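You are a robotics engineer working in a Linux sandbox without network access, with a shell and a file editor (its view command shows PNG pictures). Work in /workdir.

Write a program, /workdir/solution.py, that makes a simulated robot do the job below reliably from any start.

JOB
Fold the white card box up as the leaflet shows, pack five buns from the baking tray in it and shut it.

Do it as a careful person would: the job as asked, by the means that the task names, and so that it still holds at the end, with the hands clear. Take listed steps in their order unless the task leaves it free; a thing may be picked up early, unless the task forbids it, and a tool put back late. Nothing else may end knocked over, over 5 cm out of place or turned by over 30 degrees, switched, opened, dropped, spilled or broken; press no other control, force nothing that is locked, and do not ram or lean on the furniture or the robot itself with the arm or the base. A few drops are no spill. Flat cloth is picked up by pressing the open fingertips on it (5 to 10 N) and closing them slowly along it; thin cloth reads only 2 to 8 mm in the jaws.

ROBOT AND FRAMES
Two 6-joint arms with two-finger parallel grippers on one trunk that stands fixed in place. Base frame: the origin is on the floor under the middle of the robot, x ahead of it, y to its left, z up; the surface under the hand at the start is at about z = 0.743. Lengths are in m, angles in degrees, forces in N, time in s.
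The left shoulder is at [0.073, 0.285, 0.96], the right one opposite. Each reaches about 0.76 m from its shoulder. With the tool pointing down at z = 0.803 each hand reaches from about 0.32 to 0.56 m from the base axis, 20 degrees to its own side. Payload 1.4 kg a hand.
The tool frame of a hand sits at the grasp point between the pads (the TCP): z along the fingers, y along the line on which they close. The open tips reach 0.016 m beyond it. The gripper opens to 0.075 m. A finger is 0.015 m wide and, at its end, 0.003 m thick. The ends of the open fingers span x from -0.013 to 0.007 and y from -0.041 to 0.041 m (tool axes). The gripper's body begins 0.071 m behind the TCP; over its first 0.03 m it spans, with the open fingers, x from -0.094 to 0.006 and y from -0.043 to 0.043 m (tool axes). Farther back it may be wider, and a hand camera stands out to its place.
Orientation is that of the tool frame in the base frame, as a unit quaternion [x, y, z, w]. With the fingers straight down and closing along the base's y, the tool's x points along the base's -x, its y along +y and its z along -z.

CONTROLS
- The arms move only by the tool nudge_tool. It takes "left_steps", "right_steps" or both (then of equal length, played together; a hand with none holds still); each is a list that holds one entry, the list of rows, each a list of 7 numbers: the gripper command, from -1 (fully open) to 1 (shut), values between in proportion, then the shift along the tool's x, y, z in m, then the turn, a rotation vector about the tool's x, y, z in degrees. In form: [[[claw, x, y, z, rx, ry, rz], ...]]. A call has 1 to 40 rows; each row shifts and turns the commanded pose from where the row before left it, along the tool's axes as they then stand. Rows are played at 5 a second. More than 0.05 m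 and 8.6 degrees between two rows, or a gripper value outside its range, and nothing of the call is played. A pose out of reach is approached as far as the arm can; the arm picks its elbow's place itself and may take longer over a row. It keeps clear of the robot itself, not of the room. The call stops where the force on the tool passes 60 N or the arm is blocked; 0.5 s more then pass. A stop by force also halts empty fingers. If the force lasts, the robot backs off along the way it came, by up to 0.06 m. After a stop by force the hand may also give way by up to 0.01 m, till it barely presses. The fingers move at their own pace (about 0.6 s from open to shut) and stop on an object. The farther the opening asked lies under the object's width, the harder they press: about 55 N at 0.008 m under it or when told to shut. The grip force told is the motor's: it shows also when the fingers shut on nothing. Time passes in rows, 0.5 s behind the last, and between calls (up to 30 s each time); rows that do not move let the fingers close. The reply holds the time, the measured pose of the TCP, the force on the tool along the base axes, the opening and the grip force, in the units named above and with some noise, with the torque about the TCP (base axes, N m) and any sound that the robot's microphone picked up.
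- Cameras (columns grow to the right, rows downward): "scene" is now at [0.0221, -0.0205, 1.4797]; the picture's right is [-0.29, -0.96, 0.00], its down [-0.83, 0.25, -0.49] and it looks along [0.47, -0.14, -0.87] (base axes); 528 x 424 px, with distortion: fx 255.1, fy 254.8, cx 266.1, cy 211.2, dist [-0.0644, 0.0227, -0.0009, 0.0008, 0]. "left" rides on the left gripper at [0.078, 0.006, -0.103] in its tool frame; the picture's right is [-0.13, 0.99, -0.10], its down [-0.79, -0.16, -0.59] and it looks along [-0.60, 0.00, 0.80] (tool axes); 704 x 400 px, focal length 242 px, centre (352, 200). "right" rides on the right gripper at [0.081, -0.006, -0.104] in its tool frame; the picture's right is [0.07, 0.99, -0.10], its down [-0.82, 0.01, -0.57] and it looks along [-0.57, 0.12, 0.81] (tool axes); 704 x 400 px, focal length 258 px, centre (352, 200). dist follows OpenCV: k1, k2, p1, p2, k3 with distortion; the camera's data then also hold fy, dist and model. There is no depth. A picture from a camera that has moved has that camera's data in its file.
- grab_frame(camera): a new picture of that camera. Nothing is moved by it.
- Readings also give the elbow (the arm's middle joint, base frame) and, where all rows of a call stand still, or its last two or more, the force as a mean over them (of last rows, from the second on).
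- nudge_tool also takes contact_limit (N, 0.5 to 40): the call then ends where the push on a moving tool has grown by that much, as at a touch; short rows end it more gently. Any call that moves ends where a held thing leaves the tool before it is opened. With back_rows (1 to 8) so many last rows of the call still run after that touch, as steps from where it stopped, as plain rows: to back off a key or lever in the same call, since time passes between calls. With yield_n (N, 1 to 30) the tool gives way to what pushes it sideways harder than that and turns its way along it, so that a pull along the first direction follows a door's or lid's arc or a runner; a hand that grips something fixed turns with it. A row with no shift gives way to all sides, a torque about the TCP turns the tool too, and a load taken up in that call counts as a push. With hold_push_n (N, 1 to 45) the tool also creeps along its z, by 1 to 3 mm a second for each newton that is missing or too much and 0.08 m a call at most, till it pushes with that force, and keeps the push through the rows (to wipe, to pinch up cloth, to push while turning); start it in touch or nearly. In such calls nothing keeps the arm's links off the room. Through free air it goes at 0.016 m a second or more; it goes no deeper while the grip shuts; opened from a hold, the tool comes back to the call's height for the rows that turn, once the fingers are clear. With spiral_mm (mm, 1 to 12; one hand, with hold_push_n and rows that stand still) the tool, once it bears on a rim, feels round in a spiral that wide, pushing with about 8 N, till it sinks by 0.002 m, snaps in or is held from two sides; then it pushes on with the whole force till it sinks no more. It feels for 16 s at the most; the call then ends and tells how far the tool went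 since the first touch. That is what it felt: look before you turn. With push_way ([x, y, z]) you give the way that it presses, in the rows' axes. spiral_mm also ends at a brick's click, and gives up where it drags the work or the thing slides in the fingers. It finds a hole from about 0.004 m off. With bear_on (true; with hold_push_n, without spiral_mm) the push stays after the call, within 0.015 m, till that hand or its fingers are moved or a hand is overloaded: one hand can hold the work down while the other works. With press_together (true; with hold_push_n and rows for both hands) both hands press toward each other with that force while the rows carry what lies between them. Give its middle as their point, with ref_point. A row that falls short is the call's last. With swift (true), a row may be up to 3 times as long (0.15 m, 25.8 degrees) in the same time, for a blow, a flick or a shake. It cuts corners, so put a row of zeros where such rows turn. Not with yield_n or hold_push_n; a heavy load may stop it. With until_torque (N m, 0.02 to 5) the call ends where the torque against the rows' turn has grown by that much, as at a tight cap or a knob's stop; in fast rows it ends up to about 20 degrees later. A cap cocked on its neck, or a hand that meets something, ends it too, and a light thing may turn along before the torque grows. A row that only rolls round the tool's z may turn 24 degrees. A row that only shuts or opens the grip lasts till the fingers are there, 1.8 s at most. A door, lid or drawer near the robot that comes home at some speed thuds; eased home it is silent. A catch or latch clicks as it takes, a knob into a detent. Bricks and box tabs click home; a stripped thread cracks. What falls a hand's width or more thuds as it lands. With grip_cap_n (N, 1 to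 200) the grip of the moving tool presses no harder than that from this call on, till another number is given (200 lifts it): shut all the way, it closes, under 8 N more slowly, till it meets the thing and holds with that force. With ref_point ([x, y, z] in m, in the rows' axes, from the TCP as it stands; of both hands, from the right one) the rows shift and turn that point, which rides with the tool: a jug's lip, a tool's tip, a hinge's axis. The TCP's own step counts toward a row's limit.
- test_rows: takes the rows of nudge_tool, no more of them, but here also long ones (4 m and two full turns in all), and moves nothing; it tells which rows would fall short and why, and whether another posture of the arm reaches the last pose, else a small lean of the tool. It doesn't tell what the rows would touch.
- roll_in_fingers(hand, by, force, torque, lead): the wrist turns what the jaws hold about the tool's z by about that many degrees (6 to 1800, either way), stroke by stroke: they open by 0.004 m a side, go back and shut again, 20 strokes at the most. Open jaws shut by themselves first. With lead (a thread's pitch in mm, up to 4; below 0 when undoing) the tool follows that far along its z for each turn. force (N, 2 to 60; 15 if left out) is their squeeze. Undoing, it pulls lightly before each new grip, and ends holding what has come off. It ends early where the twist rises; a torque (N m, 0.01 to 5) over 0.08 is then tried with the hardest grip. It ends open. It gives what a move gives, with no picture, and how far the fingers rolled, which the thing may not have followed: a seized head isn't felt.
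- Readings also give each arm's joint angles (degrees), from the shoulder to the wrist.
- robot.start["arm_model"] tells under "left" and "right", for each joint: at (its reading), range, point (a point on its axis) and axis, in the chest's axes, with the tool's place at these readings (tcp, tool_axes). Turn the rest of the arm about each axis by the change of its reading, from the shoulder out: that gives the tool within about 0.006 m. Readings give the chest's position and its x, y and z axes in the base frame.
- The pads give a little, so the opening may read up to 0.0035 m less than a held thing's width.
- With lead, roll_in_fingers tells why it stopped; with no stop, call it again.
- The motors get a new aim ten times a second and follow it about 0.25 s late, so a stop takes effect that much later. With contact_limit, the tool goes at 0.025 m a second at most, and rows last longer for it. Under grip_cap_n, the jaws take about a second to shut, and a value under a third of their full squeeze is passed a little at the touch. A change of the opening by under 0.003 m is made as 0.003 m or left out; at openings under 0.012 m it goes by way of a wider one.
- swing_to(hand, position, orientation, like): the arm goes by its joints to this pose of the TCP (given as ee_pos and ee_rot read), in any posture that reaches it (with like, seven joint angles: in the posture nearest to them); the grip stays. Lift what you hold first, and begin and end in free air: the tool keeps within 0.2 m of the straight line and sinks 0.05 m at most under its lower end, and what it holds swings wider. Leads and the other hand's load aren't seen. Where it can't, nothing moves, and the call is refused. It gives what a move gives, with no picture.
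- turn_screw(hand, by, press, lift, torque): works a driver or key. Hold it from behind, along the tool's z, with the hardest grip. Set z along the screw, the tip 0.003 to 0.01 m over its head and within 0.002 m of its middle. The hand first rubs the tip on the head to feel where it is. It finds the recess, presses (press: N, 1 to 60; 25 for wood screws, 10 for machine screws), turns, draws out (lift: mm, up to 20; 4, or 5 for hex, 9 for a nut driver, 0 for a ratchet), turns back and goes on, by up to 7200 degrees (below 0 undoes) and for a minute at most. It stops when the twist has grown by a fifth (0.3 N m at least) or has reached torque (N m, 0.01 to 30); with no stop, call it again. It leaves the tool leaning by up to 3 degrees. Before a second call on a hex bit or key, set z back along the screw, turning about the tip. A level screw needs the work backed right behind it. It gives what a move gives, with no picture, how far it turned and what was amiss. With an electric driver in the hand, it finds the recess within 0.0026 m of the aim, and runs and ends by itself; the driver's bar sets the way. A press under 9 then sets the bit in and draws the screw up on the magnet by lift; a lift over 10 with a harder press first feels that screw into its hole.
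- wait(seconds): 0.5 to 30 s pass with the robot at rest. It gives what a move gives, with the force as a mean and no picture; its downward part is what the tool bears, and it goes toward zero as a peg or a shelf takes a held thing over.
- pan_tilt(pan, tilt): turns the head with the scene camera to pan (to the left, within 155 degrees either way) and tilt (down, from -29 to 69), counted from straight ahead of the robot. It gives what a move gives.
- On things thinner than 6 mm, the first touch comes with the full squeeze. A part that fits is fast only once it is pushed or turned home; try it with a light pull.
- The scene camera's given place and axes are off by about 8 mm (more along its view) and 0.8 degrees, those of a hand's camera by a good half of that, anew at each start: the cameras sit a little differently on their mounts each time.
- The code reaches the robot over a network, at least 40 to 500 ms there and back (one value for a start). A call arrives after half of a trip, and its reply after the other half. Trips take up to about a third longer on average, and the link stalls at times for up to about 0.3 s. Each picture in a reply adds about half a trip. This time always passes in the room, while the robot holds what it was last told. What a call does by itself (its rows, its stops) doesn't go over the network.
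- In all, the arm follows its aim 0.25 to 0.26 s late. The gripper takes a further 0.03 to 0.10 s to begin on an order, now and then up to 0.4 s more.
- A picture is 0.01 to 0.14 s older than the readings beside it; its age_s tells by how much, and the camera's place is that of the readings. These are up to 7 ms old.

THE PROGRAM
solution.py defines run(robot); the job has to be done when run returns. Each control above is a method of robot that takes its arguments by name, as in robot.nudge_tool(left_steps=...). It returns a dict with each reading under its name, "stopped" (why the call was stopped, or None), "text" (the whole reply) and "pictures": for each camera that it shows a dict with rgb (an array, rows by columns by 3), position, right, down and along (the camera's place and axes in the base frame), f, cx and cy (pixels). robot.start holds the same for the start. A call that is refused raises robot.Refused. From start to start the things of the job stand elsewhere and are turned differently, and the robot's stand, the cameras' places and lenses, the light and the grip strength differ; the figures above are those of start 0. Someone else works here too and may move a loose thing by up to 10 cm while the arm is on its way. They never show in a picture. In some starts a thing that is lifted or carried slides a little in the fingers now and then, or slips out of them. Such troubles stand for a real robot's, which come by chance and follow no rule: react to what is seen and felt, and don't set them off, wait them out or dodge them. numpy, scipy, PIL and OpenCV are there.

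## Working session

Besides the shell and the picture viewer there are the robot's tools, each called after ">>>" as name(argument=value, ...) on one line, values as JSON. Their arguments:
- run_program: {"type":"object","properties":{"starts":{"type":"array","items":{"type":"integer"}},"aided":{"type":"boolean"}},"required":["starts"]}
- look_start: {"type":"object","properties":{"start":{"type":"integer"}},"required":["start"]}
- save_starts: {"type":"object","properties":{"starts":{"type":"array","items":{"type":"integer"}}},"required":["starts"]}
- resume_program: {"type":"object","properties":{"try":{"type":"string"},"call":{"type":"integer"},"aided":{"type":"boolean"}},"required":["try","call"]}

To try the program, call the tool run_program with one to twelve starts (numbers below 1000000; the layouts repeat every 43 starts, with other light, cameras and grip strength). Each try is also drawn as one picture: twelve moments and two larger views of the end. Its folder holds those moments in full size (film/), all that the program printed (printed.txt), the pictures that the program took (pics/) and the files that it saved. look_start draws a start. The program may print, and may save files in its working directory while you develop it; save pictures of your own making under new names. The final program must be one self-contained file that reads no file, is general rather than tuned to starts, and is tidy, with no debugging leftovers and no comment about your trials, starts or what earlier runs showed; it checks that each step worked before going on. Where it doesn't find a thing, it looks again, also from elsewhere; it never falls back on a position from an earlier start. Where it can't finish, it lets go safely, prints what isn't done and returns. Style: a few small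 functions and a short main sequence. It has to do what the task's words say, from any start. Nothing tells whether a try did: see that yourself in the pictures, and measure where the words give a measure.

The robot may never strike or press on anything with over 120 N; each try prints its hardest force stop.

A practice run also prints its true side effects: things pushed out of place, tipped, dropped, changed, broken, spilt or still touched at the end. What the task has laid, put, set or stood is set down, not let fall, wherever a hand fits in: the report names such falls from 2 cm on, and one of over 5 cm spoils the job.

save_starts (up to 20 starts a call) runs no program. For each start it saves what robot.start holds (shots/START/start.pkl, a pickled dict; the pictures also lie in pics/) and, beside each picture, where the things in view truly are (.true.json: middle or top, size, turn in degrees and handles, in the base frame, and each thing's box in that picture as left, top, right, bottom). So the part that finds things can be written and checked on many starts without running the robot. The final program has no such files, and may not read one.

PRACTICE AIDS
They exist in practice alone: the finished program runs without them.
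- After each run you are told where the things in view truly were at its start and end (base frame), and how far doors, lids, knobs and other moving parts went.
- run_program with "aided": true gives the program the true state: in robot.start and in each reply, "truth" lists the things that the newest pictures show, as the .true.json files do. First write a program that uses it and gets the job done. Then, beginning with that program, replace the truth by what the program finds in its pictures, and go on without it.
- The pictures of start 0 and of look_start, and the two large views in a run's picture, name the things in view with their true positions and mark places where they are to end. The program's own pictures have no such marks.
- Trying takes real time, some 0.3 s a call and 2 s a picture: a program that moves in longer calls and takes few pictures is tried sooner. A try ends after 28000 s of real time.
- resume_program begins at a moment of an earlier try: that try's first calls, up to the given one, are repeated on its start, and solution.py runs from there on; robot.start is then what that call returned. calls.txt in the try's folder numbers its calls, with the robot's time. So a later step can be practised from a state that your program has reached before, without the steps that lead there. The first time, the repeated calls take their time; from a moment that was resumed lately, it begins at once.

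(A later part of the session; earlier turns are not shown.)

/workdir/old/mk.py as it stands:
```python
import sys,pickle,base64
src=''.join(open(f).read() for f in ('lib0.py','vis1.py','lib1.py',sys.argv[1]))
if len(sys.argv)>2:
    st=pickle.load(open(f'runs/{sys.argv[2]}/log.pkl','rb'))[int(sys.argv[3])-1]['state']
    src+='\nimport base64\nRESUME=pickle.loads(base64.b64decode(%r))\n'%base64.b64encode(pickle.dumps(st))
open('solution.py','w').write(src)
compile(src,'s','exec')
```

>>> run_program(starts=[1,7], aided=true)

```text
start 1: the program ran to its end; ended at 272 s after 57 calls; force stops 0; side effects: none; picture: runs/019_start1/film.png
truly, at the start (base frame, m): white card box middle [0.439, 0.219, 0.732], turned -8.0 degrees; bun middle [0.488, -0.108, 0.747], turned -149.0 degrees; white card box inside top [0.439, 0.22, 0.733], turned -8.0 degrees; bun middle [0.412, -0.198, 0.747], turned 94.0 degrees; bun middle [0.374, -0.275, 0.747], turned 2.0 degrees; bun middle [0.393, -0.111, 0.747], turned 147.0 degrees; bun middle [0.442, -0.285, 0.747], turned 88.0 degrees; white card box left front ear middle [0.308, 0.113, 0.732], turned to -0.0 degrees (shut 90.0, open 0.0); baking tray middle [0.429, -0.183, 0.735], turned -9.0 degrees; white card box wall top middle [0.42, 0.071, 0.732], turned to -0.0 degrees (shut 90.0, open 0.0); white card box front wall middle [0.423, 0.098, 0.732], turned to -0.0 degrees (shut 90.0, open 0.0); white card box inner wall middle [0.416, 0.044, 0.732], turned to 0.0 degrees (shut 90.0, open 0.0); white card box left side middle [0.324, 0.234, 0.732], turned to 0.0 degrees (shut 90.0, open 0.0); white card box right front ear middle [0.538, 0.082, 0.732], turned to -0.0 degrees (shut 90.0,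 open 0.0); white card box right side middle [0.554, 0.203, 0.732], turned to 0.0 degrees (shut 90.0, open 0.0); white card box left back ear middle [0.34, 0.354, 0.732], turned to 0.0 degrees (shut 90.0, open 0.0)
truly, at the end (base frame, m): white card box middle [0.411, 0.225, 0.732], turned -8.0 degrees; bun middle [0.488, -0.108, 0.747], turned -149.0 degrees; white card box inside top [0.411, 0.227, 0.734], turned -8.0 degrees; bun middle [0.412, -0.198, 0.747], turned 94.0 degrees; bun middle [0.374, -0.275, 0.747], turned 2.0 degrees; bun middle [0.393, -0.111, 0.747], turned 147.0 degrees; bun middle [0.442, -0.285, 0.747], turned 88.0 degrees; white card box right side middle [0.52, 0.21, 0.748], turned to 39.9 degrees (shut 90.0, open 0.0); white card box back wall middle [0.428, 0.345, 0.732], turned to 0.0 degrees (shut 90.0, open 0.0); white card box right back ear middle [0.537, 0.329, 0.748], turned to 0.0 degrees (shut 90.0, open 0.0); white card box left side middle [0.313, 0.24, 0.755], turned to 71.6 degrees (shut 90.0, open 0.0); white card box front wall middle [0.393, 0.105, 0.732], turned to 0.1 degrees (shut 90.0, open 0.0); white card box right front ear middle [0.502, 0.088, 0.748], turned to 0.0 degrees (shut 90.0, open 0.0); white card box wall top middle [0.389, 0.078, 0.732], turned to -0.0 degrees (shut 90.0, open 0.0); white card box left front ear middle [0.295, 0.118, 0.755], turned to -0.0 degrees (shut 90.0, open 0.0); white card box inner wall middle [0.386, 0.051, 0.732], turned to -0.0 degrees (shut 90.0, open 0.0)
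truly, parts that move: white card box left front ear turns from 90 (shut) to 0 (open) degrees: -0 at the start, -0 to -0 on the way, -0 at the end; white card box wall top turns from 90 (shut) to 0 (open) degrees: -0 at the start, -0 to -0 on the way, -0 at the end; white card box front wall turns from 90 (shut) to 0 (open) degrees: -0 at the start, -0 to 0.1 on the way, 0.1 at the end; white card box inner wall turns from 90 (shut) to 0 (open) degrees: 0 at the start, 0 to 0 on the way, -0 at the end; white card box left side turns from 90 (shut) to 0 (open) degrees: 0 at the start, 0 to 122.5 on the way, 71.6 at the end; white card box right front ear turns from 90 (shut) to 0 (open) degrees: -0 at the start, -0 to -0 on the way, 0 at the end; white card box right side turns from 90 (shut) to 0 (open) degrees: 0 at the start, 0 to 74.8 on the way, 39.9 at the end; white card box left back ear turns from 90 (shut) to 0 (open) degrees: 0 at the start, 0 to 0 on the way, 0 at the end
8 left side from 0 a 20 w 67 61/66 peak 48/45 box 438 218 732 -8 Ls20
11 left side from 20 a 23 w 69 58/60 peak 67/68 box 438 219 732 -8 Ls31
14 left side from 31 a 28 w 69 54/52 peak 81/86 box 437 219 732 -8 Ls38
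17 left side from 38 a 31 w 66 41/26 peak 82/130 box 442 217 732 -7 Ls44
21 left side from 44 a 34 w 69 29/30 peak 119/125 held 119 box 441 218 732 -7 Ls65
25 left side from 65 a 49 w 62 41/43 peak 122/125 held 122 box 440 219 732 -7 Ls71
29 left side from 71 a 54 w 57 44/47 peak 122/125 held 122 box 438 220 732 -7 Ls72
33 left side from 72 a 55 w 58 45/47 peak 121/125 held 121 box 438 220 732 -7 Ls72
37 left side from 72 a 55 w 55 45/47 peak 122/125 held 122 box 436 221 732 -7 Ls72
41 left side from 72 a 55 w 60 45/48 peak 122/125 held 122 box 435 222 732 -7 Ls72
45 right side from 0 a 20 w 64 58/65 peak 49/49 box 436 222 732 -7 Ls72 Rs21
48 right side from 21 a 24 w 69 56/58 peak 75/74 box 436 222 732 -7 Ls72 Rs35
51 right side from 35 a 29 w 69 42/24 peak 63/130 box 412 226 732 -8 Ls72 Rs36
55 right side from 36 a 30 w 69 57/56 peak 74/77 held 74 box 411 225 732 -8 Ls72 Rs40
57  box 411 225 732 -8 Ls72 Rs40
Traceback (most recent call last):
  File "solution.py", line 368, in run
    main(spy, G["left"], G["right"])
    ~~~~^^^^^^^^^^^^^^^^^^^^^^^^^^^^
  File "solution.py", line 412, in main
    travel(L, at(0) @ way, 30).to(width=0, rows=3).go(30)
    ~~~~~~^^^^^^^^^^^^^^^^^^^^
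  File "solution.py", line 225, in travel
    arm.to(arm.forward(a + part * (b - a)), width, step=45)
    ~~~~~~^^^^^^^^^^^^^^^^^^^^^^^^^^^^^^^^^^^^^^^^^^^^^^^^^
  File "solution.py", line 169, in to
    raise Failed(f"the {self.side} arm can't reach its work")
<run_path>.Failed: the left arm can't reach its work

start 7: the program ran to its end; ended at 24 s after 9 calls; force stops 1, the hardest at 60 N; side effects: bun box is still touched; picture: runs/019_start7/film.png
truly, at the start (base frame, m): white card box middle [0.414, 0.245, 0.733], turned -1.0 degrees; bun middle [0.472, -0.262, 0.748], turned 77.0 degrees; white card box inside top [0.414, 0.246, 0.734], turned -1.0 degrees; bun middle [0.467, -0.172, 0.748], turned -101.0 degrees; bun middle [0.406, -0.224, 0.748], turned 42.0 degrees; bun middle [0.528, -0.089, 0.748], turned -33.0 degrees; bun middle [0.431, -0.041, 0.748], turned 81.0 degrees; white card box front wall middle [0.412, 0.123, 0.733], turned to -0.0 degrees (shut 90.0, open 0.0); white card box left front ear middle [0.296, 0.124, 0.733], turned to -0.0 degrees (shut 90.0, open 0.0); white card box wall top middle [0.412, 0.096, 0.733], turned to -0.0 degrees (shut 90.0, open 0.0); baking tray middle [0.461, -0.153, 0.736], turned -12.0 degrees; white card box inner wall middle [0.412, 0.068, 0.733], turned to 0.0 degrees (shut 90.0, open 0.0); white card box left side middle [0.297, 0.246, 0.733], turned to 0.0 degrees (shut 90.0, open 0.0); white card box right front ear middle [0.528, 0.121, 0.733], turned to -0.0 degrees (shut 90.0, open 0.0); white card box right side middle [0.53, 0.243, 0.733], turned to 0.0 degrees (shut 90.0, open 0.0); white card box back wall middle [0.415, 0.366, 0.733], turned to -0.0 degrees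 (shut 90.0, open 0.0)
truly, at the end (base frame, m): white card box middle [0.413, 0.245, 0.733], turned -1.0 degrees; bun middle [0.472, -0.262, 0.748], turned 77.0 degrees; white card box inside top [0.413, 0.246, 0.734], turned -1.0 degrees; bun middle [0.467, -0.172, 0.748], turned -101.0 degrees; bun middle [0.406, -0.224, 0.748], turned 42.0 degrees; bun middle [0.528, -0.089, 0.748], turned -33.0 degrees; bun middle [0.431, -0.041, 0.748], turned 81.0 degrees; white card box left side middle [0.298, 0.246, 0.741], turned to 19.9 degrees (shut 90.0, open 0.0); white card box left back ear middle [0.3, 0.367, 0.741], turned to 0.0 degrees (shut 90.0, open 0.0); white card box back wall middle [0.414, 0.366, 0.733], turned to 0.0 degrees (shut 90.0, open 0.0); white card box left front ear middle [0.297, 0.124, 0.741], turned to 0.0 degrees (shut 90.0, open 0.0); white card box front wall middle [0.411, 0.123, 0.733], turned to 0.0 degrees (shut 90.0, open 0.0); white card box left lid wing middle [0.309, 0.487, 0.733], turned to 0.0 degrees (shut 90.0, open 0.0); white card box wall top middle [0.411, 0.096, 0.733], turned to -0.0 degrees (shut 90.0, open 0.0); white card box right side middle [0.529, 0.243, 0.733], turned to 0.0 degrees (shut 90.0, open 0.0); white card box lid middle [0.416, 0.482, 0.733], turned to -0.0 degrees (shut 90.0, open 0.0)
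truly, parts that move: white card box front wall turns from 90 (shut) to 0 (open) degrees: -0 at the start, -0 to -0 on the way, 0 at the end; white card box left front ear turns from 90 (shut) to 0 (open) degrees: -0 at the start, -0 to -0 on the way, 0 at the end; white card box wall top turns from 90 (shut) to 0 (open) degrees: -0 at the start, -0 to -0 on the way, -0 at the end; white card box inner wall turns from 90 (shut) to 0 (open) degrees: 0 at the start, 0 to 0 on the way, 0 at the end; white card box left side turns from 90 (shut) to 0 (open) degrees: 0 at the start, 0 to 49.2 on the way, 19.9 at the end; white card box right front ear turns from 90 (shut) to 0 (open) degrees: -0 at the start, -0 to -0 on the way, -0 at the end; white card box right side turns from 90 (shut) to 0 (open) degrees: 0 at the start, 0 to 0 on the way, 0 at the end; white card box back wall turns from 90 (shut) to 0 (open) degrees: -0 at the start, -0 to -0 on the way, 0 at the end
8 left side from 0 a 20 w 70 63/66 peak 49/45 box 413 245 733 -1 Ls20
Traceback (most recent call last):
  File "solution.py", line 368, in run
    main(spy, G["left"], G["right"])
    ~~~~^^^^^^^^^^^^^^^^^^^^^^^^^^^^
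  File "solution.py", line 400, in main
    way = overfold(L, "left side", 30, 130, 32)
  File "solution.py", line 270, in overfold
    if lever(arm, box, name, along, way, goal, most if box.angles[name] < 50 else 22, cont=k) > goal - 3:
       ~~~~~^^^^^^^^^^^^^^^^^^^^^^^^^^^^^^^^^^^^^^^^^^^^^^^^^^^^^^^^^^^^^^^^^^^^^^^^^^^^^^^^^
  File "solution.py", line 241, in lever
    arm.go(11)
    ~~~~~~^^^^
  File "solution.py", line 194, in go
    raise Failed(f"the {self.side} arm was stopped on its way")
<run_path>.Failed: the left arm was stopped on its way
```

```bash
cd /workdir && ls && cat core.py
```

```text
core.py
dev.py
e10.py
e8.py
e9.py
fold0.py
lib0.py
mk.py
mont.py
old
pics
runs
shots
solution.py
start0
stats.py
t1.py
top.py
v
vis0.py
vis1.py
import math
import re

import cv2
import numpy as np
from numpy.linalg import inv, norm
from scipy.ndimage import map_coordinates
from scipy.optimize import least_squares
from scipy.spatial.transform import Rotation

# ---------------------------------------------------------------- frames (4 x 4, mm, degrees)

X, Y, Z = 0, 1, 2


def shift(x=0.0, y=0.0, z=0.0):
    frame = np.eye(4)
    frame[:3, 3] = x, y, z
    return frame


def turn(axis, angle):
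    frame = np.eye(4)
    i, j = (axis + 1) % 3, (axis + 2) % 3
    c, s = math.cos(math.radians(angle)), math.sin(math.radians(angle))
    frame[i, i], frame[i, j], frame[j, i], frame[j, j] = c, -s, s, c
    return frame


def twist(frame):
    """A frame as six numbers: its shift and its rotation vector."""
    return np.r_[frame[:3, 3], Rotation.from_matrix(frame[:3, :3]).as_rotvec(degrees=True)]


def untwist(six):
    frame = shift(*six[:3])
    frame[:3, :3] = Rotation.from_rotvec(six[3:6], degrees=True).as_matrix()
    return frame


def carry(frame, points):
    return np.asarray(points, float) @ frame[:3, :3].T + frame[:3, 3]


# ---------------------------------------------------------------- the box

def mirrored(half):
    return half + [(-x, y) for x, y in half[::-1]]


def flipped(outline):
    return [(-x, y) for x, y in outline[::-1]]


FRONT_EAR = [(47.5, 0), (47.5, 36.8), (36.5, 58.4), (1.5, 58.4), (1.5, 0)]
BACK_EAR = [(47.5, 0), (47.5, 35.8), (36.5, 55.8), (1.5, 55.8), (1.5, 0)]
WING = [(174.7, 0), (158.7, 40.5), (53.7, 40.5), (23.7, 25.5), (9.2, 13), (5.7, 0)]
SIDE = mirrored([(93.2, 0), (93.2, 49.5)])

# Panel: parent, place of its crease on the parent (x, y, heading), outline.
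# A panel's x runs along its crease, its y away from the crease, its z out of its inner face.
PANELS = {
    "base": (None, (0, 0, 0), mirrored([(91.5, -96.5), (91.5, 96.5)])),
    "left side": ("base", (-91.5, 0, 90), SIDE),
    "right side": ("base", (91.5, 0, -90), SIDE),
    "left front ear": ("left side", (-93.2, 0, 90), FRONT_EAR),
    "right front ear": ("right side", (93.2, 0, -90), flipped(FRONT_EAR)),
    "left back ear": ("left side", (93.2, 0, -90), flipped(BACK_EAR)),
    "right back ear": ("right side", (-93.2, 0, 90), BACK_EAR),
    "front wall": ("base", (0, -96.5, 180), mirrored([(90, 0), (88, 49)])),
    "wall top": ("front wall", (0, 49, 0), mirrored([(88, 0), (88, 6.7)])),
    "inner wall": ("wall top", (0, 6.7, 0), mirrored([(88, 0), (86, 45.7), (69, 45.7), (67, 48.7), (35, 48.7), (33, 45.7)])),
    "back wall": ("base", (0, 96.5, 0), mirrored([(90, 0), (88, 49.8)])),
    "lid": ("back wall", (0, 49.8, 0), mirrored([(87, 0), (87, 182.3)])),
    "left lid wing": ("lid", (-87, 0, 90), WING),
    "right lid wing": ("lid", (87, 0, -90), flipped(WING)),
    "lid flap": ("lid", (0, 182.3, 0), mirrored([(81, 0), (70, 40.4)])),
}


class Box:
    """Where the box is (the middle of its base) and how far each crease is folded."""

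    def __init__(self, pose):
        self.pose = pose
        self.angles = dict.fromkeys(PANELS, 0.0)

    def crease(self, name):
        parent, (x, y, heading), _ = PANELS[name]
        return (self.panel(parent) if parent else self.pose) @ shift(x, y) @ turn(Z, heading)

    def panel(self, name):
        return self.crease(name) @ turn(X, self.angles[name])


def depth(name):
    return max(y for _, y in PANELS[name][2])


# ---------------------------------------------------------------- the arms

OPEN = 75
TOOL = shift(z=16) @ turn(Y, 180)  # the TCP in a hand's frame, which lies between the tips, z up the fingers
STIFFNESS = np.radians([80e3, 80e3, 80e3, 10e3, 10e3, 10e3]) * np.pi / 180
UPPER_ARM, FOREARM, ELBOW_CRANK = 264.0, 252.3, 13.8


class Failed(Exception):
    pass


class Arm:
    def __init__(self, robot, side):
        model = robot.start["arm_model"][side]
        self.robot, self.side, self.reply = robot, side, robot.start
        self.foot = shift(*1000 * np.add(model["point"][0], robot.start["chest position"])[:2], 1000 * robot.start["chest position"][2])
        self.limits = np.delete(model["range"], 2, axis=0)
        self.offsets = np.zeros(6)
        self.queue = []
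        self.width = self.opening()
        self.settle()

    def settle(self):
        self.sent, self.aim, self.load = self.reading(), self.pose(), np.zeros(2)

    def opening(self):
        return 1000 * self.reply[self.side + "_gripper_width"]

    def reading(self):
        tcp = shift(*np.multiply(1000, self.reply[self.side + "_ee_pos"]))
        tcp[:3, :3] = Rotation.from_quat(self.reply[self.side + "_ee_rot"]).as_matrix()
        return tcp @ inv(TOOL)

    def pose(self):
        return self.forward(self.joints(self.reading()) + self.offsets)

    def forward(self, q):
        elbow = self.foot @ turn(Z, -q[0]) @ shift(20) @ turn(Y, q[1]) @ shift(z=UPPER_ARM)
        wrist = elbow @ turn(Y, q[2] - ELBOW_CRANK) @ shift(z=FOREARM) @ turn(Y, q[3] + ELBOW_CRANK - 180)
        return wrist @ shift(z=-74) @ turn(X, q[4] - 90) @ turn(Z, q[5]) @ shift(-44, 0, -182.7)

    def joints(self, pose):
        wrist = inv(self.foot) @ pose @ shift(44, 0, 182.7)
        swing = -math.degrees(math.atan2(wrist[Y, 3], wrist[X, 3]))
        wrist = turn(Z, swing) @ wrist
        pitch = math.atan2(wrist[X, Z], wrist[Z, Z])
        out, up = wrist[X, 3] + 74 * math.sin(pitch) - 20, wrist[Z, 3] + 74 * math.cos(pitch)
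        bend = math.acos(np.clip((out ** 2 + up ** 2 - UPPER_ARM ** 2 - FOREARM ** 2) / (2 * UPPER_ARM * FOREARM), -1, 1))
        rise = math.atan2(out, up) - math.atan2(FOREARM * math.sin(bend), UPPER_ARM + FOREARM * math.cos(bend))
        q = np.degrees([rise, bend, pitch - rise - bend, -math.asin(wrist[Y, Z]), math.atan2(wrist[Y, X], wrist[Y, Y])])
        return np.r_[swing, q + [0, ELBOW_CRANK, 180 - ELBOW_CRANK, 90, 0]]

    def ease(self, poses):
        """Degrees by which the joints stay clear of their ends, and of a stretched elbow, over these poses."""
        q = np.array([self.joints(pose) - self.offsets for pose in poses])
        return min((q - self.limits[:, 0]).min(), (self.limits[:, 1] - q).min(), (q[:, 2].min() - 35) / 2)

    def to(self, pose=None, width=None, press=0, at=0, step=30, rows=1):
        """Queue a straight move. The soft joints are aimed beyond the pose, so that the hand
        presses down with `press` N at the point `at` mm along its closing line."""
        start, before = self.aim, self.load
        self.aim, self.load = start if pose is None else pose, np.array([press, press * at], float)
        self.width = self.width if width is None else width
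        way = twist(inv(start) @ self.aim)
        rows = math.ceil(max(rows, norm(way[:3]) / step, norm(way[3:]) / 8, abs(press - before[0]) / 7))
        for part in np.arange(1, rows + 1) / rows:
            goal = start @ untwist(way * part)
            if self.ease([goal]) < -3:
                raise Failed(f"the {self.side} arm can't reach its work")
            q = self.joints(goal)
            levers = np.array([(goal - self.forward(q + nudge))[Z, [3, Y]] for nudge in np.eye(6)])
            self.queue.append((self.forward(q - self.offsets + levers @ (before + part * (self.load - before)) / STIFFNESS), self.width))
        return self

    def go(self, grip=200):
        """Play what is queued, squeezing with at most `grip` N."""
        queue, self.queue = self.queue, []
        while queue:
            rows = []
            while len(rows) < min(40, len(queue)):
                pose, width = queue[len(rows)]
                way = twist(inv(self.sent @ TOOL) @ pose @ TOOL)
                parts = math.ceil(max(1, norm(way[:3]) / 49, norm(way[3:]) / 8.5))
                self.sent = self.sent @ TOOL @ untwist(way / parts) @ inv(TOOL)
                if parts > 1:
                    queue.insert(len(rows), (self.sent, width))
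                rows.append(np.r_[np.clip(1 - 2 * width / OPEN, -1, 1), way[:3] / parts / 1000, way[3:] / parts].tolist())
            self.reply = self.robot.nudge_tool(**{self.side + "_steps": [rows]}, grip_cap_n=grip)
            stopped = self.reply["stopped"] or ""
            if "left the tool" in stopped:
                self.sent, rows = self.reading(), rows[:int(re.search(r"row (\d+)", stopped)[1])]
            elif stopped or "out of reach" in self.reply["text"]:
                self.settle()
                raise Failed(f"the {self.side} arm was stopped on its way")
            queue = queue[len(rows):]
```

```bash
cd /workdir && cat dev.py fold0.py e10.py mk.py
```

```text
import pickle, base64, traceback
np.set_printoptions(precision=1, suppress=True, linewidth=170)
RESUME = None
G = {}
SHORT = {"left side": "Ls", "right side": "Rs", "left front ear": "LF", "right front ear": "RF", "left back ear": "LB", "right back ear": "RB", "front wall": "fw", "wall top": "wt", "inner wall": "iw", "back wall": "bw", "lid": "lid", "left lid wing": "Lw", "right lid wing": "Rw", "lid flap": "fl"}
LONG = {v: k for k, v in SHORT.items()}
TRUE = {}


def note(*a):
    with open("notes.txt", "a") as f:
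        print(*a, file=f)


def take_truth(r):
    for t in r.get("truth", []):
        if t["name"].startswith("white card box"):
            TRUE[t["name"][15:]] = t
    TRUE["now"] = {t["name"][15:] for t in r.get("truth", [])}


def true_box():
    c = np.array(TRUE[""]["centre"]) * 1000
    a = TRUE[""]["yaw"]
    piv = {"front wall": -90, "back wall": 90, "left side": 180, "right side": 0}
    ds = [np.angle(complex(*(np.array(TRUE[k]["pivot"]) * 1000 - c)[:2]) * np.exp(-1j * np.radians(a + v))) for k, v in piv.items() if k in TRUE["now"]]
    box = Box(shift(*c) @ turn(Z, a + np.degrees(np.mean(ds + [0]))))
    for k in SHORT:
        if k in TRUE:
            box.angles[k] = TRUE[k]["now"]
    return box


def truth_text():
    if "" not in TRUE:
        return ""
    t = TRUE[""]
    out = f"box {' '.join(str(round(v * 1000)) for v in t['centre'])} {t['yaw']:.0f}" + (f" tilt {t['tilt']}" if t["tilt"] else "")
    return out + "".join(f" {s}{'' if k in TRUE['now'] else '?'}{TRUE[k]['now']:.0f}" for k, s in SHORT.items() if k in TRUE and abs(TRUE[k]["now"]) > 1.5)


class Spy:
    def __init__(self, robot):
        self.real, self.start, self.Refused, self.log = robot, dict(robot.start), robot.Refused, []
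        self.n0 = 0
        if RESUME:
            self.start = dict(RESUME["start"], **robot.start)
            TRUE.update(RESUME["true"])
            self.n0 = RESUME["n"]
        self.last = self.start
        take_truth(robot.start)

    def state(self):
        out = {k: {n: v for n, v in o.__dict__.items() if n not in ("robot", "queue", "reply")} for k, o in G.items()}
        return pickle.dumps(dict(out, n=self.n0 + len(self.log), true=TRUE, start={k: v for k, v in dict(self.start, **self.last).items() if k not in ("pictures", "truth")}))

    def __getattr__(self, name):
        def call(**kw):
            r = getattr(self.real, name)(**kw)
            take_truth(r) if "truth" in r else 0
            self.log.append(dict(r, call=name))
            words = [self.n0 + len(self.log), name[:4]]
            if "left_ee_pos" in r:
                self.last = r
            else:
                self.log[-1] = dict(self.last, **self.log[-1])
            for side in ("left", "right"):
                if side + "_steps" in kw and name == "nudge_tool" and side in G:
                    a = G[side]
                    a.reply = r
                    B = true_box().pose if "" in TRUE else G["box"].pose if "box" in G else np.eye(4)
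                    p, g = inv(B) @ a.pose(), inv(B) @ a.aim
                    words[1:] = [f"{r['t']:.0f}s", side[0], np.round(p[:3, 3]).astype(int), "err", np.round(np.r_[(p - g)[:3, 3], twist(p @ inv(g))[3:]]).astype(int), f"w {a.opening():.1f}/{a.width:.0f}"]
            extra = [l for l in r.get("text", "").split("\n") if not l.startswith(("t:", "left_", "right_", "chest", "head", "left joints", "right joints"))]
            note(*words, "|", truth_text(), *(extra if name != "grab_frame" else []))
            self.log[-1]["state"] = self.state()
            return r
        return call

    def mark(self, text=""):
        if self.log:
            self.log[-1]["state"] = self.state()
        print(self.n0 + len(self.log), text, truth_text())
        note("##", text)


def run(robot):
    spy = Spy(robot)
    G["left"], G["right"] = Arm(spy, "left"), Arm(spy, "right")
    G["box"] = Box(np.eye(4))
    if RESUME:
        for k in G:
            G[k].__dict__.update(RESUME[k])
    try:
        main(spy, G["left"], G["right"])
    except Exception:
        print(traceback.format_exc()[-900:])
    finally:
        pickle.dump(spy.log, open("log.pkl", "wb"))


def true_calibrate(arm, poses):
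    """old outline fit against the true box"""
    obs, cam = [], None
    for pose in poses:
        arm.to(pose, OPEN, step=45).go()
        p = OLD["half"](arm.robot.grab_frame(camera=arm.side)["pictures"][arm.side])
        t = arm.reading() @ TOOL
        if cam is None:
            cam = OLD["tips"](p, t[:3, 3] / 1000, t[:3, :3])[0]
        p["position"] = p["position"] + t[:3, :3] @ cam
        B = true_box().pose
        q, n, e = OLD["fit"](p, B[:3, :3], (B[:3, 3] + [0, 0, 1.5]) / 1000)
        fr = lambda p: np.r_[np.c_[OLD["cam_axes"](p), p["position"] * 1000], [[0, 0, 0, 1]]]
        obs.append((arm.joints(arm.reading()), fr(q) @ inv(fr(p)) @ arm.reading()))
    res = lambda off: np.concatenate([off / 2] + [twist(inv(h) @ arm.forward(q + off)) / [2, 2, 2, .35, .35, .35] for q, h in obs])
    r = least_squares(res, arm.offsets)
    arm.aim = arm.forward(arm.joints(arm.aim) - arm.offsets + r.x)
    arm.offsets = r.x
    note("offsets", r.x, r.cost)


PRESS = 32


def sin(angle):
    return math.sin(math.radians(angle))


def cos(angle):
    return math.cos(math.radians(angle))


def stance(spot, tilt, width):
    """The hand with one tip planted on a spot, tilted about that tip."""
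    return spot @ turn(X, tilt) @ shift(0, width / 2)


def best_way(arm, poses, leans=(0,), rolls=(0, 180)):
    ways = [turn(Y, lean) @ turn(Z, roll) for lean in leans for roll in rolls]
    return max(ways, key=lambda way: min(8, arm.ease([pose @ way for pose in poses])))


def travel(arm, pose, width=OPEN, height=100):
    top = G["box"].pose[2, 3] + height
    arm.to(shift(z=max(0, top - arm.aim[2, 3])) @ arm.aim)
    over = shift(z=max(0, top - pose[2, 3])) @ pose
    a, b = arm.joints(arm.aim), arm.joints(over)
    for part in np.linspace(0, 1, 2 + int(abs(b - a).max() / 8))[1:]:
        arm.to(arm.forward(a + part * (b - a)), width, step=45)
    return arm.to(pose)


def lever(arm, box, name, along, way, goal, most=35, hold=0, reach=None, start=None, cont=False):
    reach = reach or depth(name)
    start = box.angles[name] if start is None else start
    inside = min(70 - reach * cos(start), reach + 6)
    spot = box.crease(name) @ shift(along, -inside, 1.5)
    def move(tilt, width, under=0, **kw):
        arm.to(stance(spot, tilt, width) @ way, width - under, min(28, 3500 / (30 + 240 * abs(sin(tilt)))), -way[Y, Y] * width / 2 * (0.75 if tilt < 0 else 1), **kw)
    low = -3 if start < 6 else 0
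    travel(arm, stance(spot, low, OPEN) @ shift(z=10) @ way, height=10 if cont else 80)
    arm.to(stance(spot, low, OPEN) @ way, step=6)
    move(low, OPEN)
    move(low, 70, 34, rows=3)
    arm.go(11)
    w0 = arm.opening()
    for tilt in list(np.linspace(0, most, 2 + most // 6)):
        slant = math.degrees(math.asin(min(0.9, sin(start) + inside * sin(tilt) / reach)))
        width = inside * cos(tilt) + reach * cos(slant)
        move(tilt, width, width - 36)
    if slant > 55:
        for angle in np.linspace(tilt + slant, min(goal, tilt + math.degrees(math.acos(max(-1, (3 - inside * cos(tilt)) / reach)))), 7):
            slant = angle - tilt
            width = 1.5 + (inside * cos(tilt) + reach * cos(slant) if slant < 90 else inside * sin(angle) / sin(slant))
            move(tilt, width, 2)
    arm.go(11)
    text = f"{name} from {start:.0f} a {inside:.0f} w {w0:.0f} {arm.opening():.0f}/{width:.0f} peak {TRUE[name]['now']:.0f}/{tilt + slant:.0f}"
    if hold:
        arm.robot.wait(seconds=hold)
        text += f" held {TRUE[name]['now']:.0f}"
    for part in (0.25, 0.5, 0.75, 1):
        move(tilt * (1 - part * 0.8), width + (OPEN - width) * min(1, 1.5 * part))
    arm.to().to(shift(z=10) @ arm.aim).go()
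    arm.robot.mark(text)
    return tilt + slant


def overfold(arm, name, along, goal, most=35):
    box = true_box()
    spot = box.crease(name) @ shift(along, -30, 1.5)
    way = best_way(arm, [stance(spot, -3, OPEN), stance(spot, 0, OPEN) @ shift(z=80), stance(spot, most, OPEN), stance(spot, most, 20)], (0, 10, -10, 20, -20))
    for k in range(7):
        G["box"] = box = true_box()
        if lever(arm, box, name, along, way, goal, most if box.angles[name] < 50 else 22, cont=k) > goal - 3:
            return way


def main(robot, L, R):
    G["box"] = box = true_box()
    R.to(shift(300, -450, 950)).go()
    true_calibrate(L, [box.pose @ shift(70, 150, 110) @ turn(Z, -90), box.pose @ shift(-30, 30, 110) @ turn(Z, -20)])
    way = overfold(L, "left side", 30, 130, 32)
    for hold in (2, 4, 8, 16, 30, 30):
        lever(L, true_box(), "left side", 30, way, 125, 22, cont=1, hold=hold)
    way = overfold(L, "right side", -30, 130, 35)
    lever(L, true_box(), "right side", -30, way, 130, 22, cont=1, hold=30)
    travel(L, box.pose @ shift(0, 30, 130) @ turn(Z, -25)).go()
    robot.grab_frame(camera="left")
    robot.mark()
    for name, s in (("right back ear", 1), ("left front ear", 1)):
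        G["box"] = box = true_box()
        at = lambda a: box.crease(name) @ turn(X, a) @ shift(s * 25, 35) @ turn(Y, 90 * s) @ turn(Z, 90)
        way = best_way(L, [at(0), at(45), at(90)])
        travel(L, at(0) @ way, 30).to(width=0, rows=3).go(30)
        for a in (30, 60, 90):
            L.to(at(a - 15) @ way).to(at(a) @ way).go(30)
            robot.mark(f"ear {a}")
        L.to(at(60) @ way).to(width=30, rows=2).to(shift(z=50) @ L.aim).go()
        robot.mark()
import sys,pickle,base64
files=[a for a in sys.argv[1:] if a.endswith('.py')];rest=[a for a in sys.argv[1:] if not a.endswith('.py')]
src=''.join(open(f).read() for f in ['core.py']+files[:-1]+['dev.py',files[-1]])
if 'true_calibrate' in open(files[-1]).read(): src+='\nOLD={}\nexec(%r,OLD)\n'%(open('lib0.py').read()+open('vis1.py').read())
if rest:
    log=pickle.load(open(f'runs/{rest[0]}/log.pkl','rb'))
    st=[l['state'] for l in log if pickle.loads(l['state'])['n']==int(rest[1])][0]
    src+='\nRESUME=pickle.loads(base64.b64decode(%r))\n'%base64.b64encode(st)
open('solution.py','w').write(src)
compile(src,'s','exec')
```

```bash
cd /workdir && cat runs/019_start7/notes.txt | cut -c1-260; echo; cat runs/019_start1/notes.txt | cut -c1-200 | head -70; ls runs/019_start1 runs/019_start1/*/ | head -60
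```

```text
1 3s r [-108 -697  218] err [-2  0  1 -1  0  0] w 75.0/75 | box 414 245 733 -1
2 6s l [ 70 150 112] err [0 0 2 0 0 0] w 75.0/75 | box 414 245 733 -1
3 grab | box 414 245 733 -1
4 8s l [-29  33 109] err [ 1  3 -1  0  0  0] w 75.0/75 | box 414 245 733 -1
5 grab | box 414 245 733 -1
offsets [-0.5 -1.1  1.4 -1.4 -1.7  0. ] 3.32351730092742
6 17s l [-117   32   -4] err [-12   2  -3   0   2   0] w 69.5/36 | box 413 245 733 -1
7 19s l [-99  32  18] err [-1  2 -1  0  0  0] w 62.6/36 | box 413 245 733 -1 Ls49
8 21s l [-108   31   14] err [-1  1 -1  0  0  0] w 75.0/75 | box 413 245 733 -1 Ls20
## left side from 0 a 20 w 70 63/66 peak 49/45
9 24s l [-108   31    2] err [-5  1  0  0  0  0] w 75.0/36 | box 413 245 733 -1 Ls20 stops so far: 1, the hardest at 60 N stopped in row 8 (left hand): the force on the tool passed its limit at 60 N (the readings are from after the stop); the commanded pose is

1 3s r [ -49 -684  217] err [-1 -3 -1  0  0  0] w 75.0/75 | box 439 219 732 -8
2 6s l [ 70 148 110] err [ 0 -2  0  0  0  0] w 75.0/75 | box 439 219 732 -8
3 grab | box 439 219 732 -8
4 9s l [-30  30 108] err [ 0  0 -2  0  0  0] w 75.0/75 | box 439 219 732 -8
5 grab | box 439 219 732 -8
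offsets [ 0.1 -0.5  0.7 -0.5  0.  -0.3] 1.6090621895062063
6 18s l [-114   32   -4] err [-10   2  -3   1   2   1] w 66.7/36 | box 437 219 732 -8
7 20s l [-100   32   16] err [-3  2 -3  0  0  1] w 61.0/36 | box 437 219 732 -8 Ls48
8 22s l [-109   30   14] err [-1 -2 -2  0  0  0] w 74.9/75 | box 438 218 732 -8 Ls20
## left side from 0 a 20 w 67 61/66 peak 48/45
9 25s l [-112   30   -2] err [-9  1 -4  1  2  0] w 68.8/36 | box 438 219 732 -8 Ls20
10 27s l [-94  28  15] err [-1 -1 -3  0  0  0] w 58.1/36 | box 438 219 732 -8 Ls67
11 30s l [-107   29   15] err [-2  0  0  0  0  0] w 74.7/75 | box 438 219 732 -8 Ls31
## left side from 20 a 23 w 69 58/60 peak 67/68
12 33s l [-107   31   -2] err [-9  1 -4  1  1  0] w 68.8/36 | box 437 219 732 -8 Ls32
13 35s l [-88  31  14] err [-3  1 -1  0  0  0] w 54.1/36 | box 437 219 732 -8 Ls81
14 38s l [-102   30   14] err [-2  0 -2  0  0  0] w 74.7/75 | box 437 219 732 -8 Ls38
## left side from 31 a 28 w 69 54/52 peak 81/86
15 41s l [-105   32   -4] err [-11   2  -5   1   2   0] w 66.3/36 | box 436 219 732 -8 Ls40
16 44s l [-99  32  12] err [-29   3   4   1   7  -1] w 40.7/24 | box 436 219 732 -8 Ls82
17 47s l [-110   33   13] err [-7  1 -3  0  2 -1] w 74.7/75 | box 442 217 732 -7 Ls44
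## left side from 38 a 31 w 66 41/26 peak 82/130
18 50s l [-100   30   -3] err [-9  1 -4  1  2  0] w 69.0/36 | box 441 218 732 -7 Ls45
19 54s l [-72  31   4] err [-2  1 -3  0  0  0] w 29.3/28 | box 441 218 732 -7 Ls119
20 wait | box 441 218 732 -7 Ls119
21 59s l [-98  29  11] err [-4  0 -3  0  1  0] w 75.0/75 | box 441 218 732 -7 Ls65
## left side from 44 a 34 w 69 29/30 peak 119/125 held 119
22 62s l [-83  32  -3] err [-7  2 -5  1  1  0] w 62.3/36 | box 440 218 732 -7 Ls73
23 65s l [-63  32   6] err [-3  3 -3  0  1  0] w 40.7/41 | box 439 219 732 -7 Ls122
24 wait | box 439 219 732 -7 Ls122
25 72s l [-82  28  12] err [-3 -1 -2  0  0  0] w 75.0/75 | box 440 219 732 -7 Ls71
## left side from 65 a 49 w 62 41/43 peak 122/125 held 122
26 75s l [-76  31  -3] err [-5  2 -4  0  1  0] w 57.4/36 | box 438 220 732 -7 Ls83
27 78s l [-61  30   7] err [-4  1 -3  0  0  0] w 44.5/45 | box 438 220 732 -7 Ls122
28 wait | box 438 220 732 -7 Ls122
29 90s l [-76  29  12] err [-3  0 -3  0  1  0] w 74.9/75 | box 438 220 732 -7 Ls72
## left side from 71 a 54 w 57 44/47 peak 122/125 held 122
30 93s l [-76  32  -4] err [-5  2 -5  0  1  0] w 57.6/36 | box 437 220 732 -7 Ls83
31 96s l [-61  31   7] err [-4  2 -3  0  1  0] w 45.0/45 | box 437 221 732 -7 Ls121
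32 wait | box 437 221 732 -7 Ls121
33 115s l [-77  31  12] err [-3  1 -3  0  1  0] w 75.0/75 | box 438 220 732 -7 Ls72
## left side from 72 a 55 w 58 45/47 peak 121/125 held 121
34 119s l [-74  31  -4] err [-4  2 -5  1  1  0] w 54.9/36 | box 436 221 732 -7 Ls91
35 122s l [-61  31   7] err [-4  2 -3  0  1  0] w 45.4/45 | box 436 221 732 -7 Ls122
36 wait | box 436 221 732 -7 Ls122
37 155s l [-76  29  10] err [-4 -1 -4  0  1  0] w 74.9/75 | box 436 221 732 -7 Ls72
## left side from 72 a 55 w 55 45/47 peak 122/125 held 122
38 158s l [-77  32  -4] err [-6  2 -5  0  1  0] w 60.4/36 | box 435 221 732 -7 Ls81
39 161s l [-60  31   7] err [-3  2 -3  0  0  0] w 45.4/46 | box 434 222 732 -7 Ls122
40 wait | box 434 222 732 -7 Ls122
41 194s l [-78  30  12] err [-5  1 -3  0  1  0] w 74.7/75 | box 435 222 732 -7 Ls72
## left side from 72 a 55 w 60 45/48 peak 122/125 held 122
42 203s l [81 45 86] err [-25  15  86   1   0  22] w 74.7/36 | box 435 222 732 -7 Ls72
43 207s l [106  30  -5] err [ 2 -1 -5 -1 -1  0] w 64.0/36 | box 437 221 732 -7 Ls72
44 210s l [92 31 13] err [-3  0 -7 -1  1  0] w 58.3/36 | box 437 221 732 -7 Ls72 Rs49
45 212s l [104  32   8] err [-4  2 -8  0  1  0] w 75.0/75 | box 436 222 732 -7 Ls72 Rs21
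## right side from 0 a 20 w 64 58/65 peak 49/49
46 216s l [101  28  -3] err [-2 -2 -5 -1  1  0] w 68.8/36 | box 436 222 732 -7 Ls72 Rs22
47 218s l [84 30 12] err [-7  0 -6 -1  2  0] w 55.9/36 | box 436 222 732 -7 Ls72 Rs75
48 220s l [100  33   9] err [-5  3 -7  0  1  0] w 75.0/75 | box 436 222 732 -7 Ls72 Rs35
## right side from 21 a 24 w 69 56/58 peak 75/74
49 223s l [96 28 -3] err [-1 -2 -4 -1  0  0] w 68.8/36 | box 436 222 732 -7 Ls72 Rs35
50 227s l [101  28  10] err [ 5 -3  1 -2 -1 -1] w 41.6/22 | box 412 225 732 -8 Ls72 Rs63
51 229s l [116  32   9] err [-7  1 -7  0  1  0] w 75.0/75 | box 412 226 732 -8 Ls72 Rs36
## right side from 35 a 29 w 69 42/24 peak 63/130
52 232s l [94 29 -2] err [-2 -2 -4 -1  0  0] w 68.6/36 | box 412 225 732 -8 Ls72 Rs38
53 234s l [79 29  4] err [-9 -2 -8 -1  2  0] w 57.4/36 | box 412 225 732 -8 Ls72 Rs74
54 wait | box 411 225 732 -8 Ls72 Rs74
55 267s l [99 33  8] err [-1  1 -6  0  0  0] w 74.7/75 | box 411 225 732 -8 Ls72 Rs40
## right side from 36 a 30 w 69 57/56 peak 74/77 held 74
runs/019_start1:
calls.txt
film
film.png
log.pkl
notes.txt
pics
printed.txt
solution.py

runs/019_start1/film/:
00_0s.png
01_18s.png
02_33s.png
03_47s.png
04_59s.png
05_72s.png
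06_93s.png
07_119s.png
08_161s.png
09_203s.png
10_229s.png
11_272s.png

runs/019_start1/pics/:
000_left.json
000_left.png
000_right.json
000_right.png
000_scene.json
000_scene.png
004_left.json
004_left.png
006_left.json
006_left.png
079_left.json
079_left.png
```

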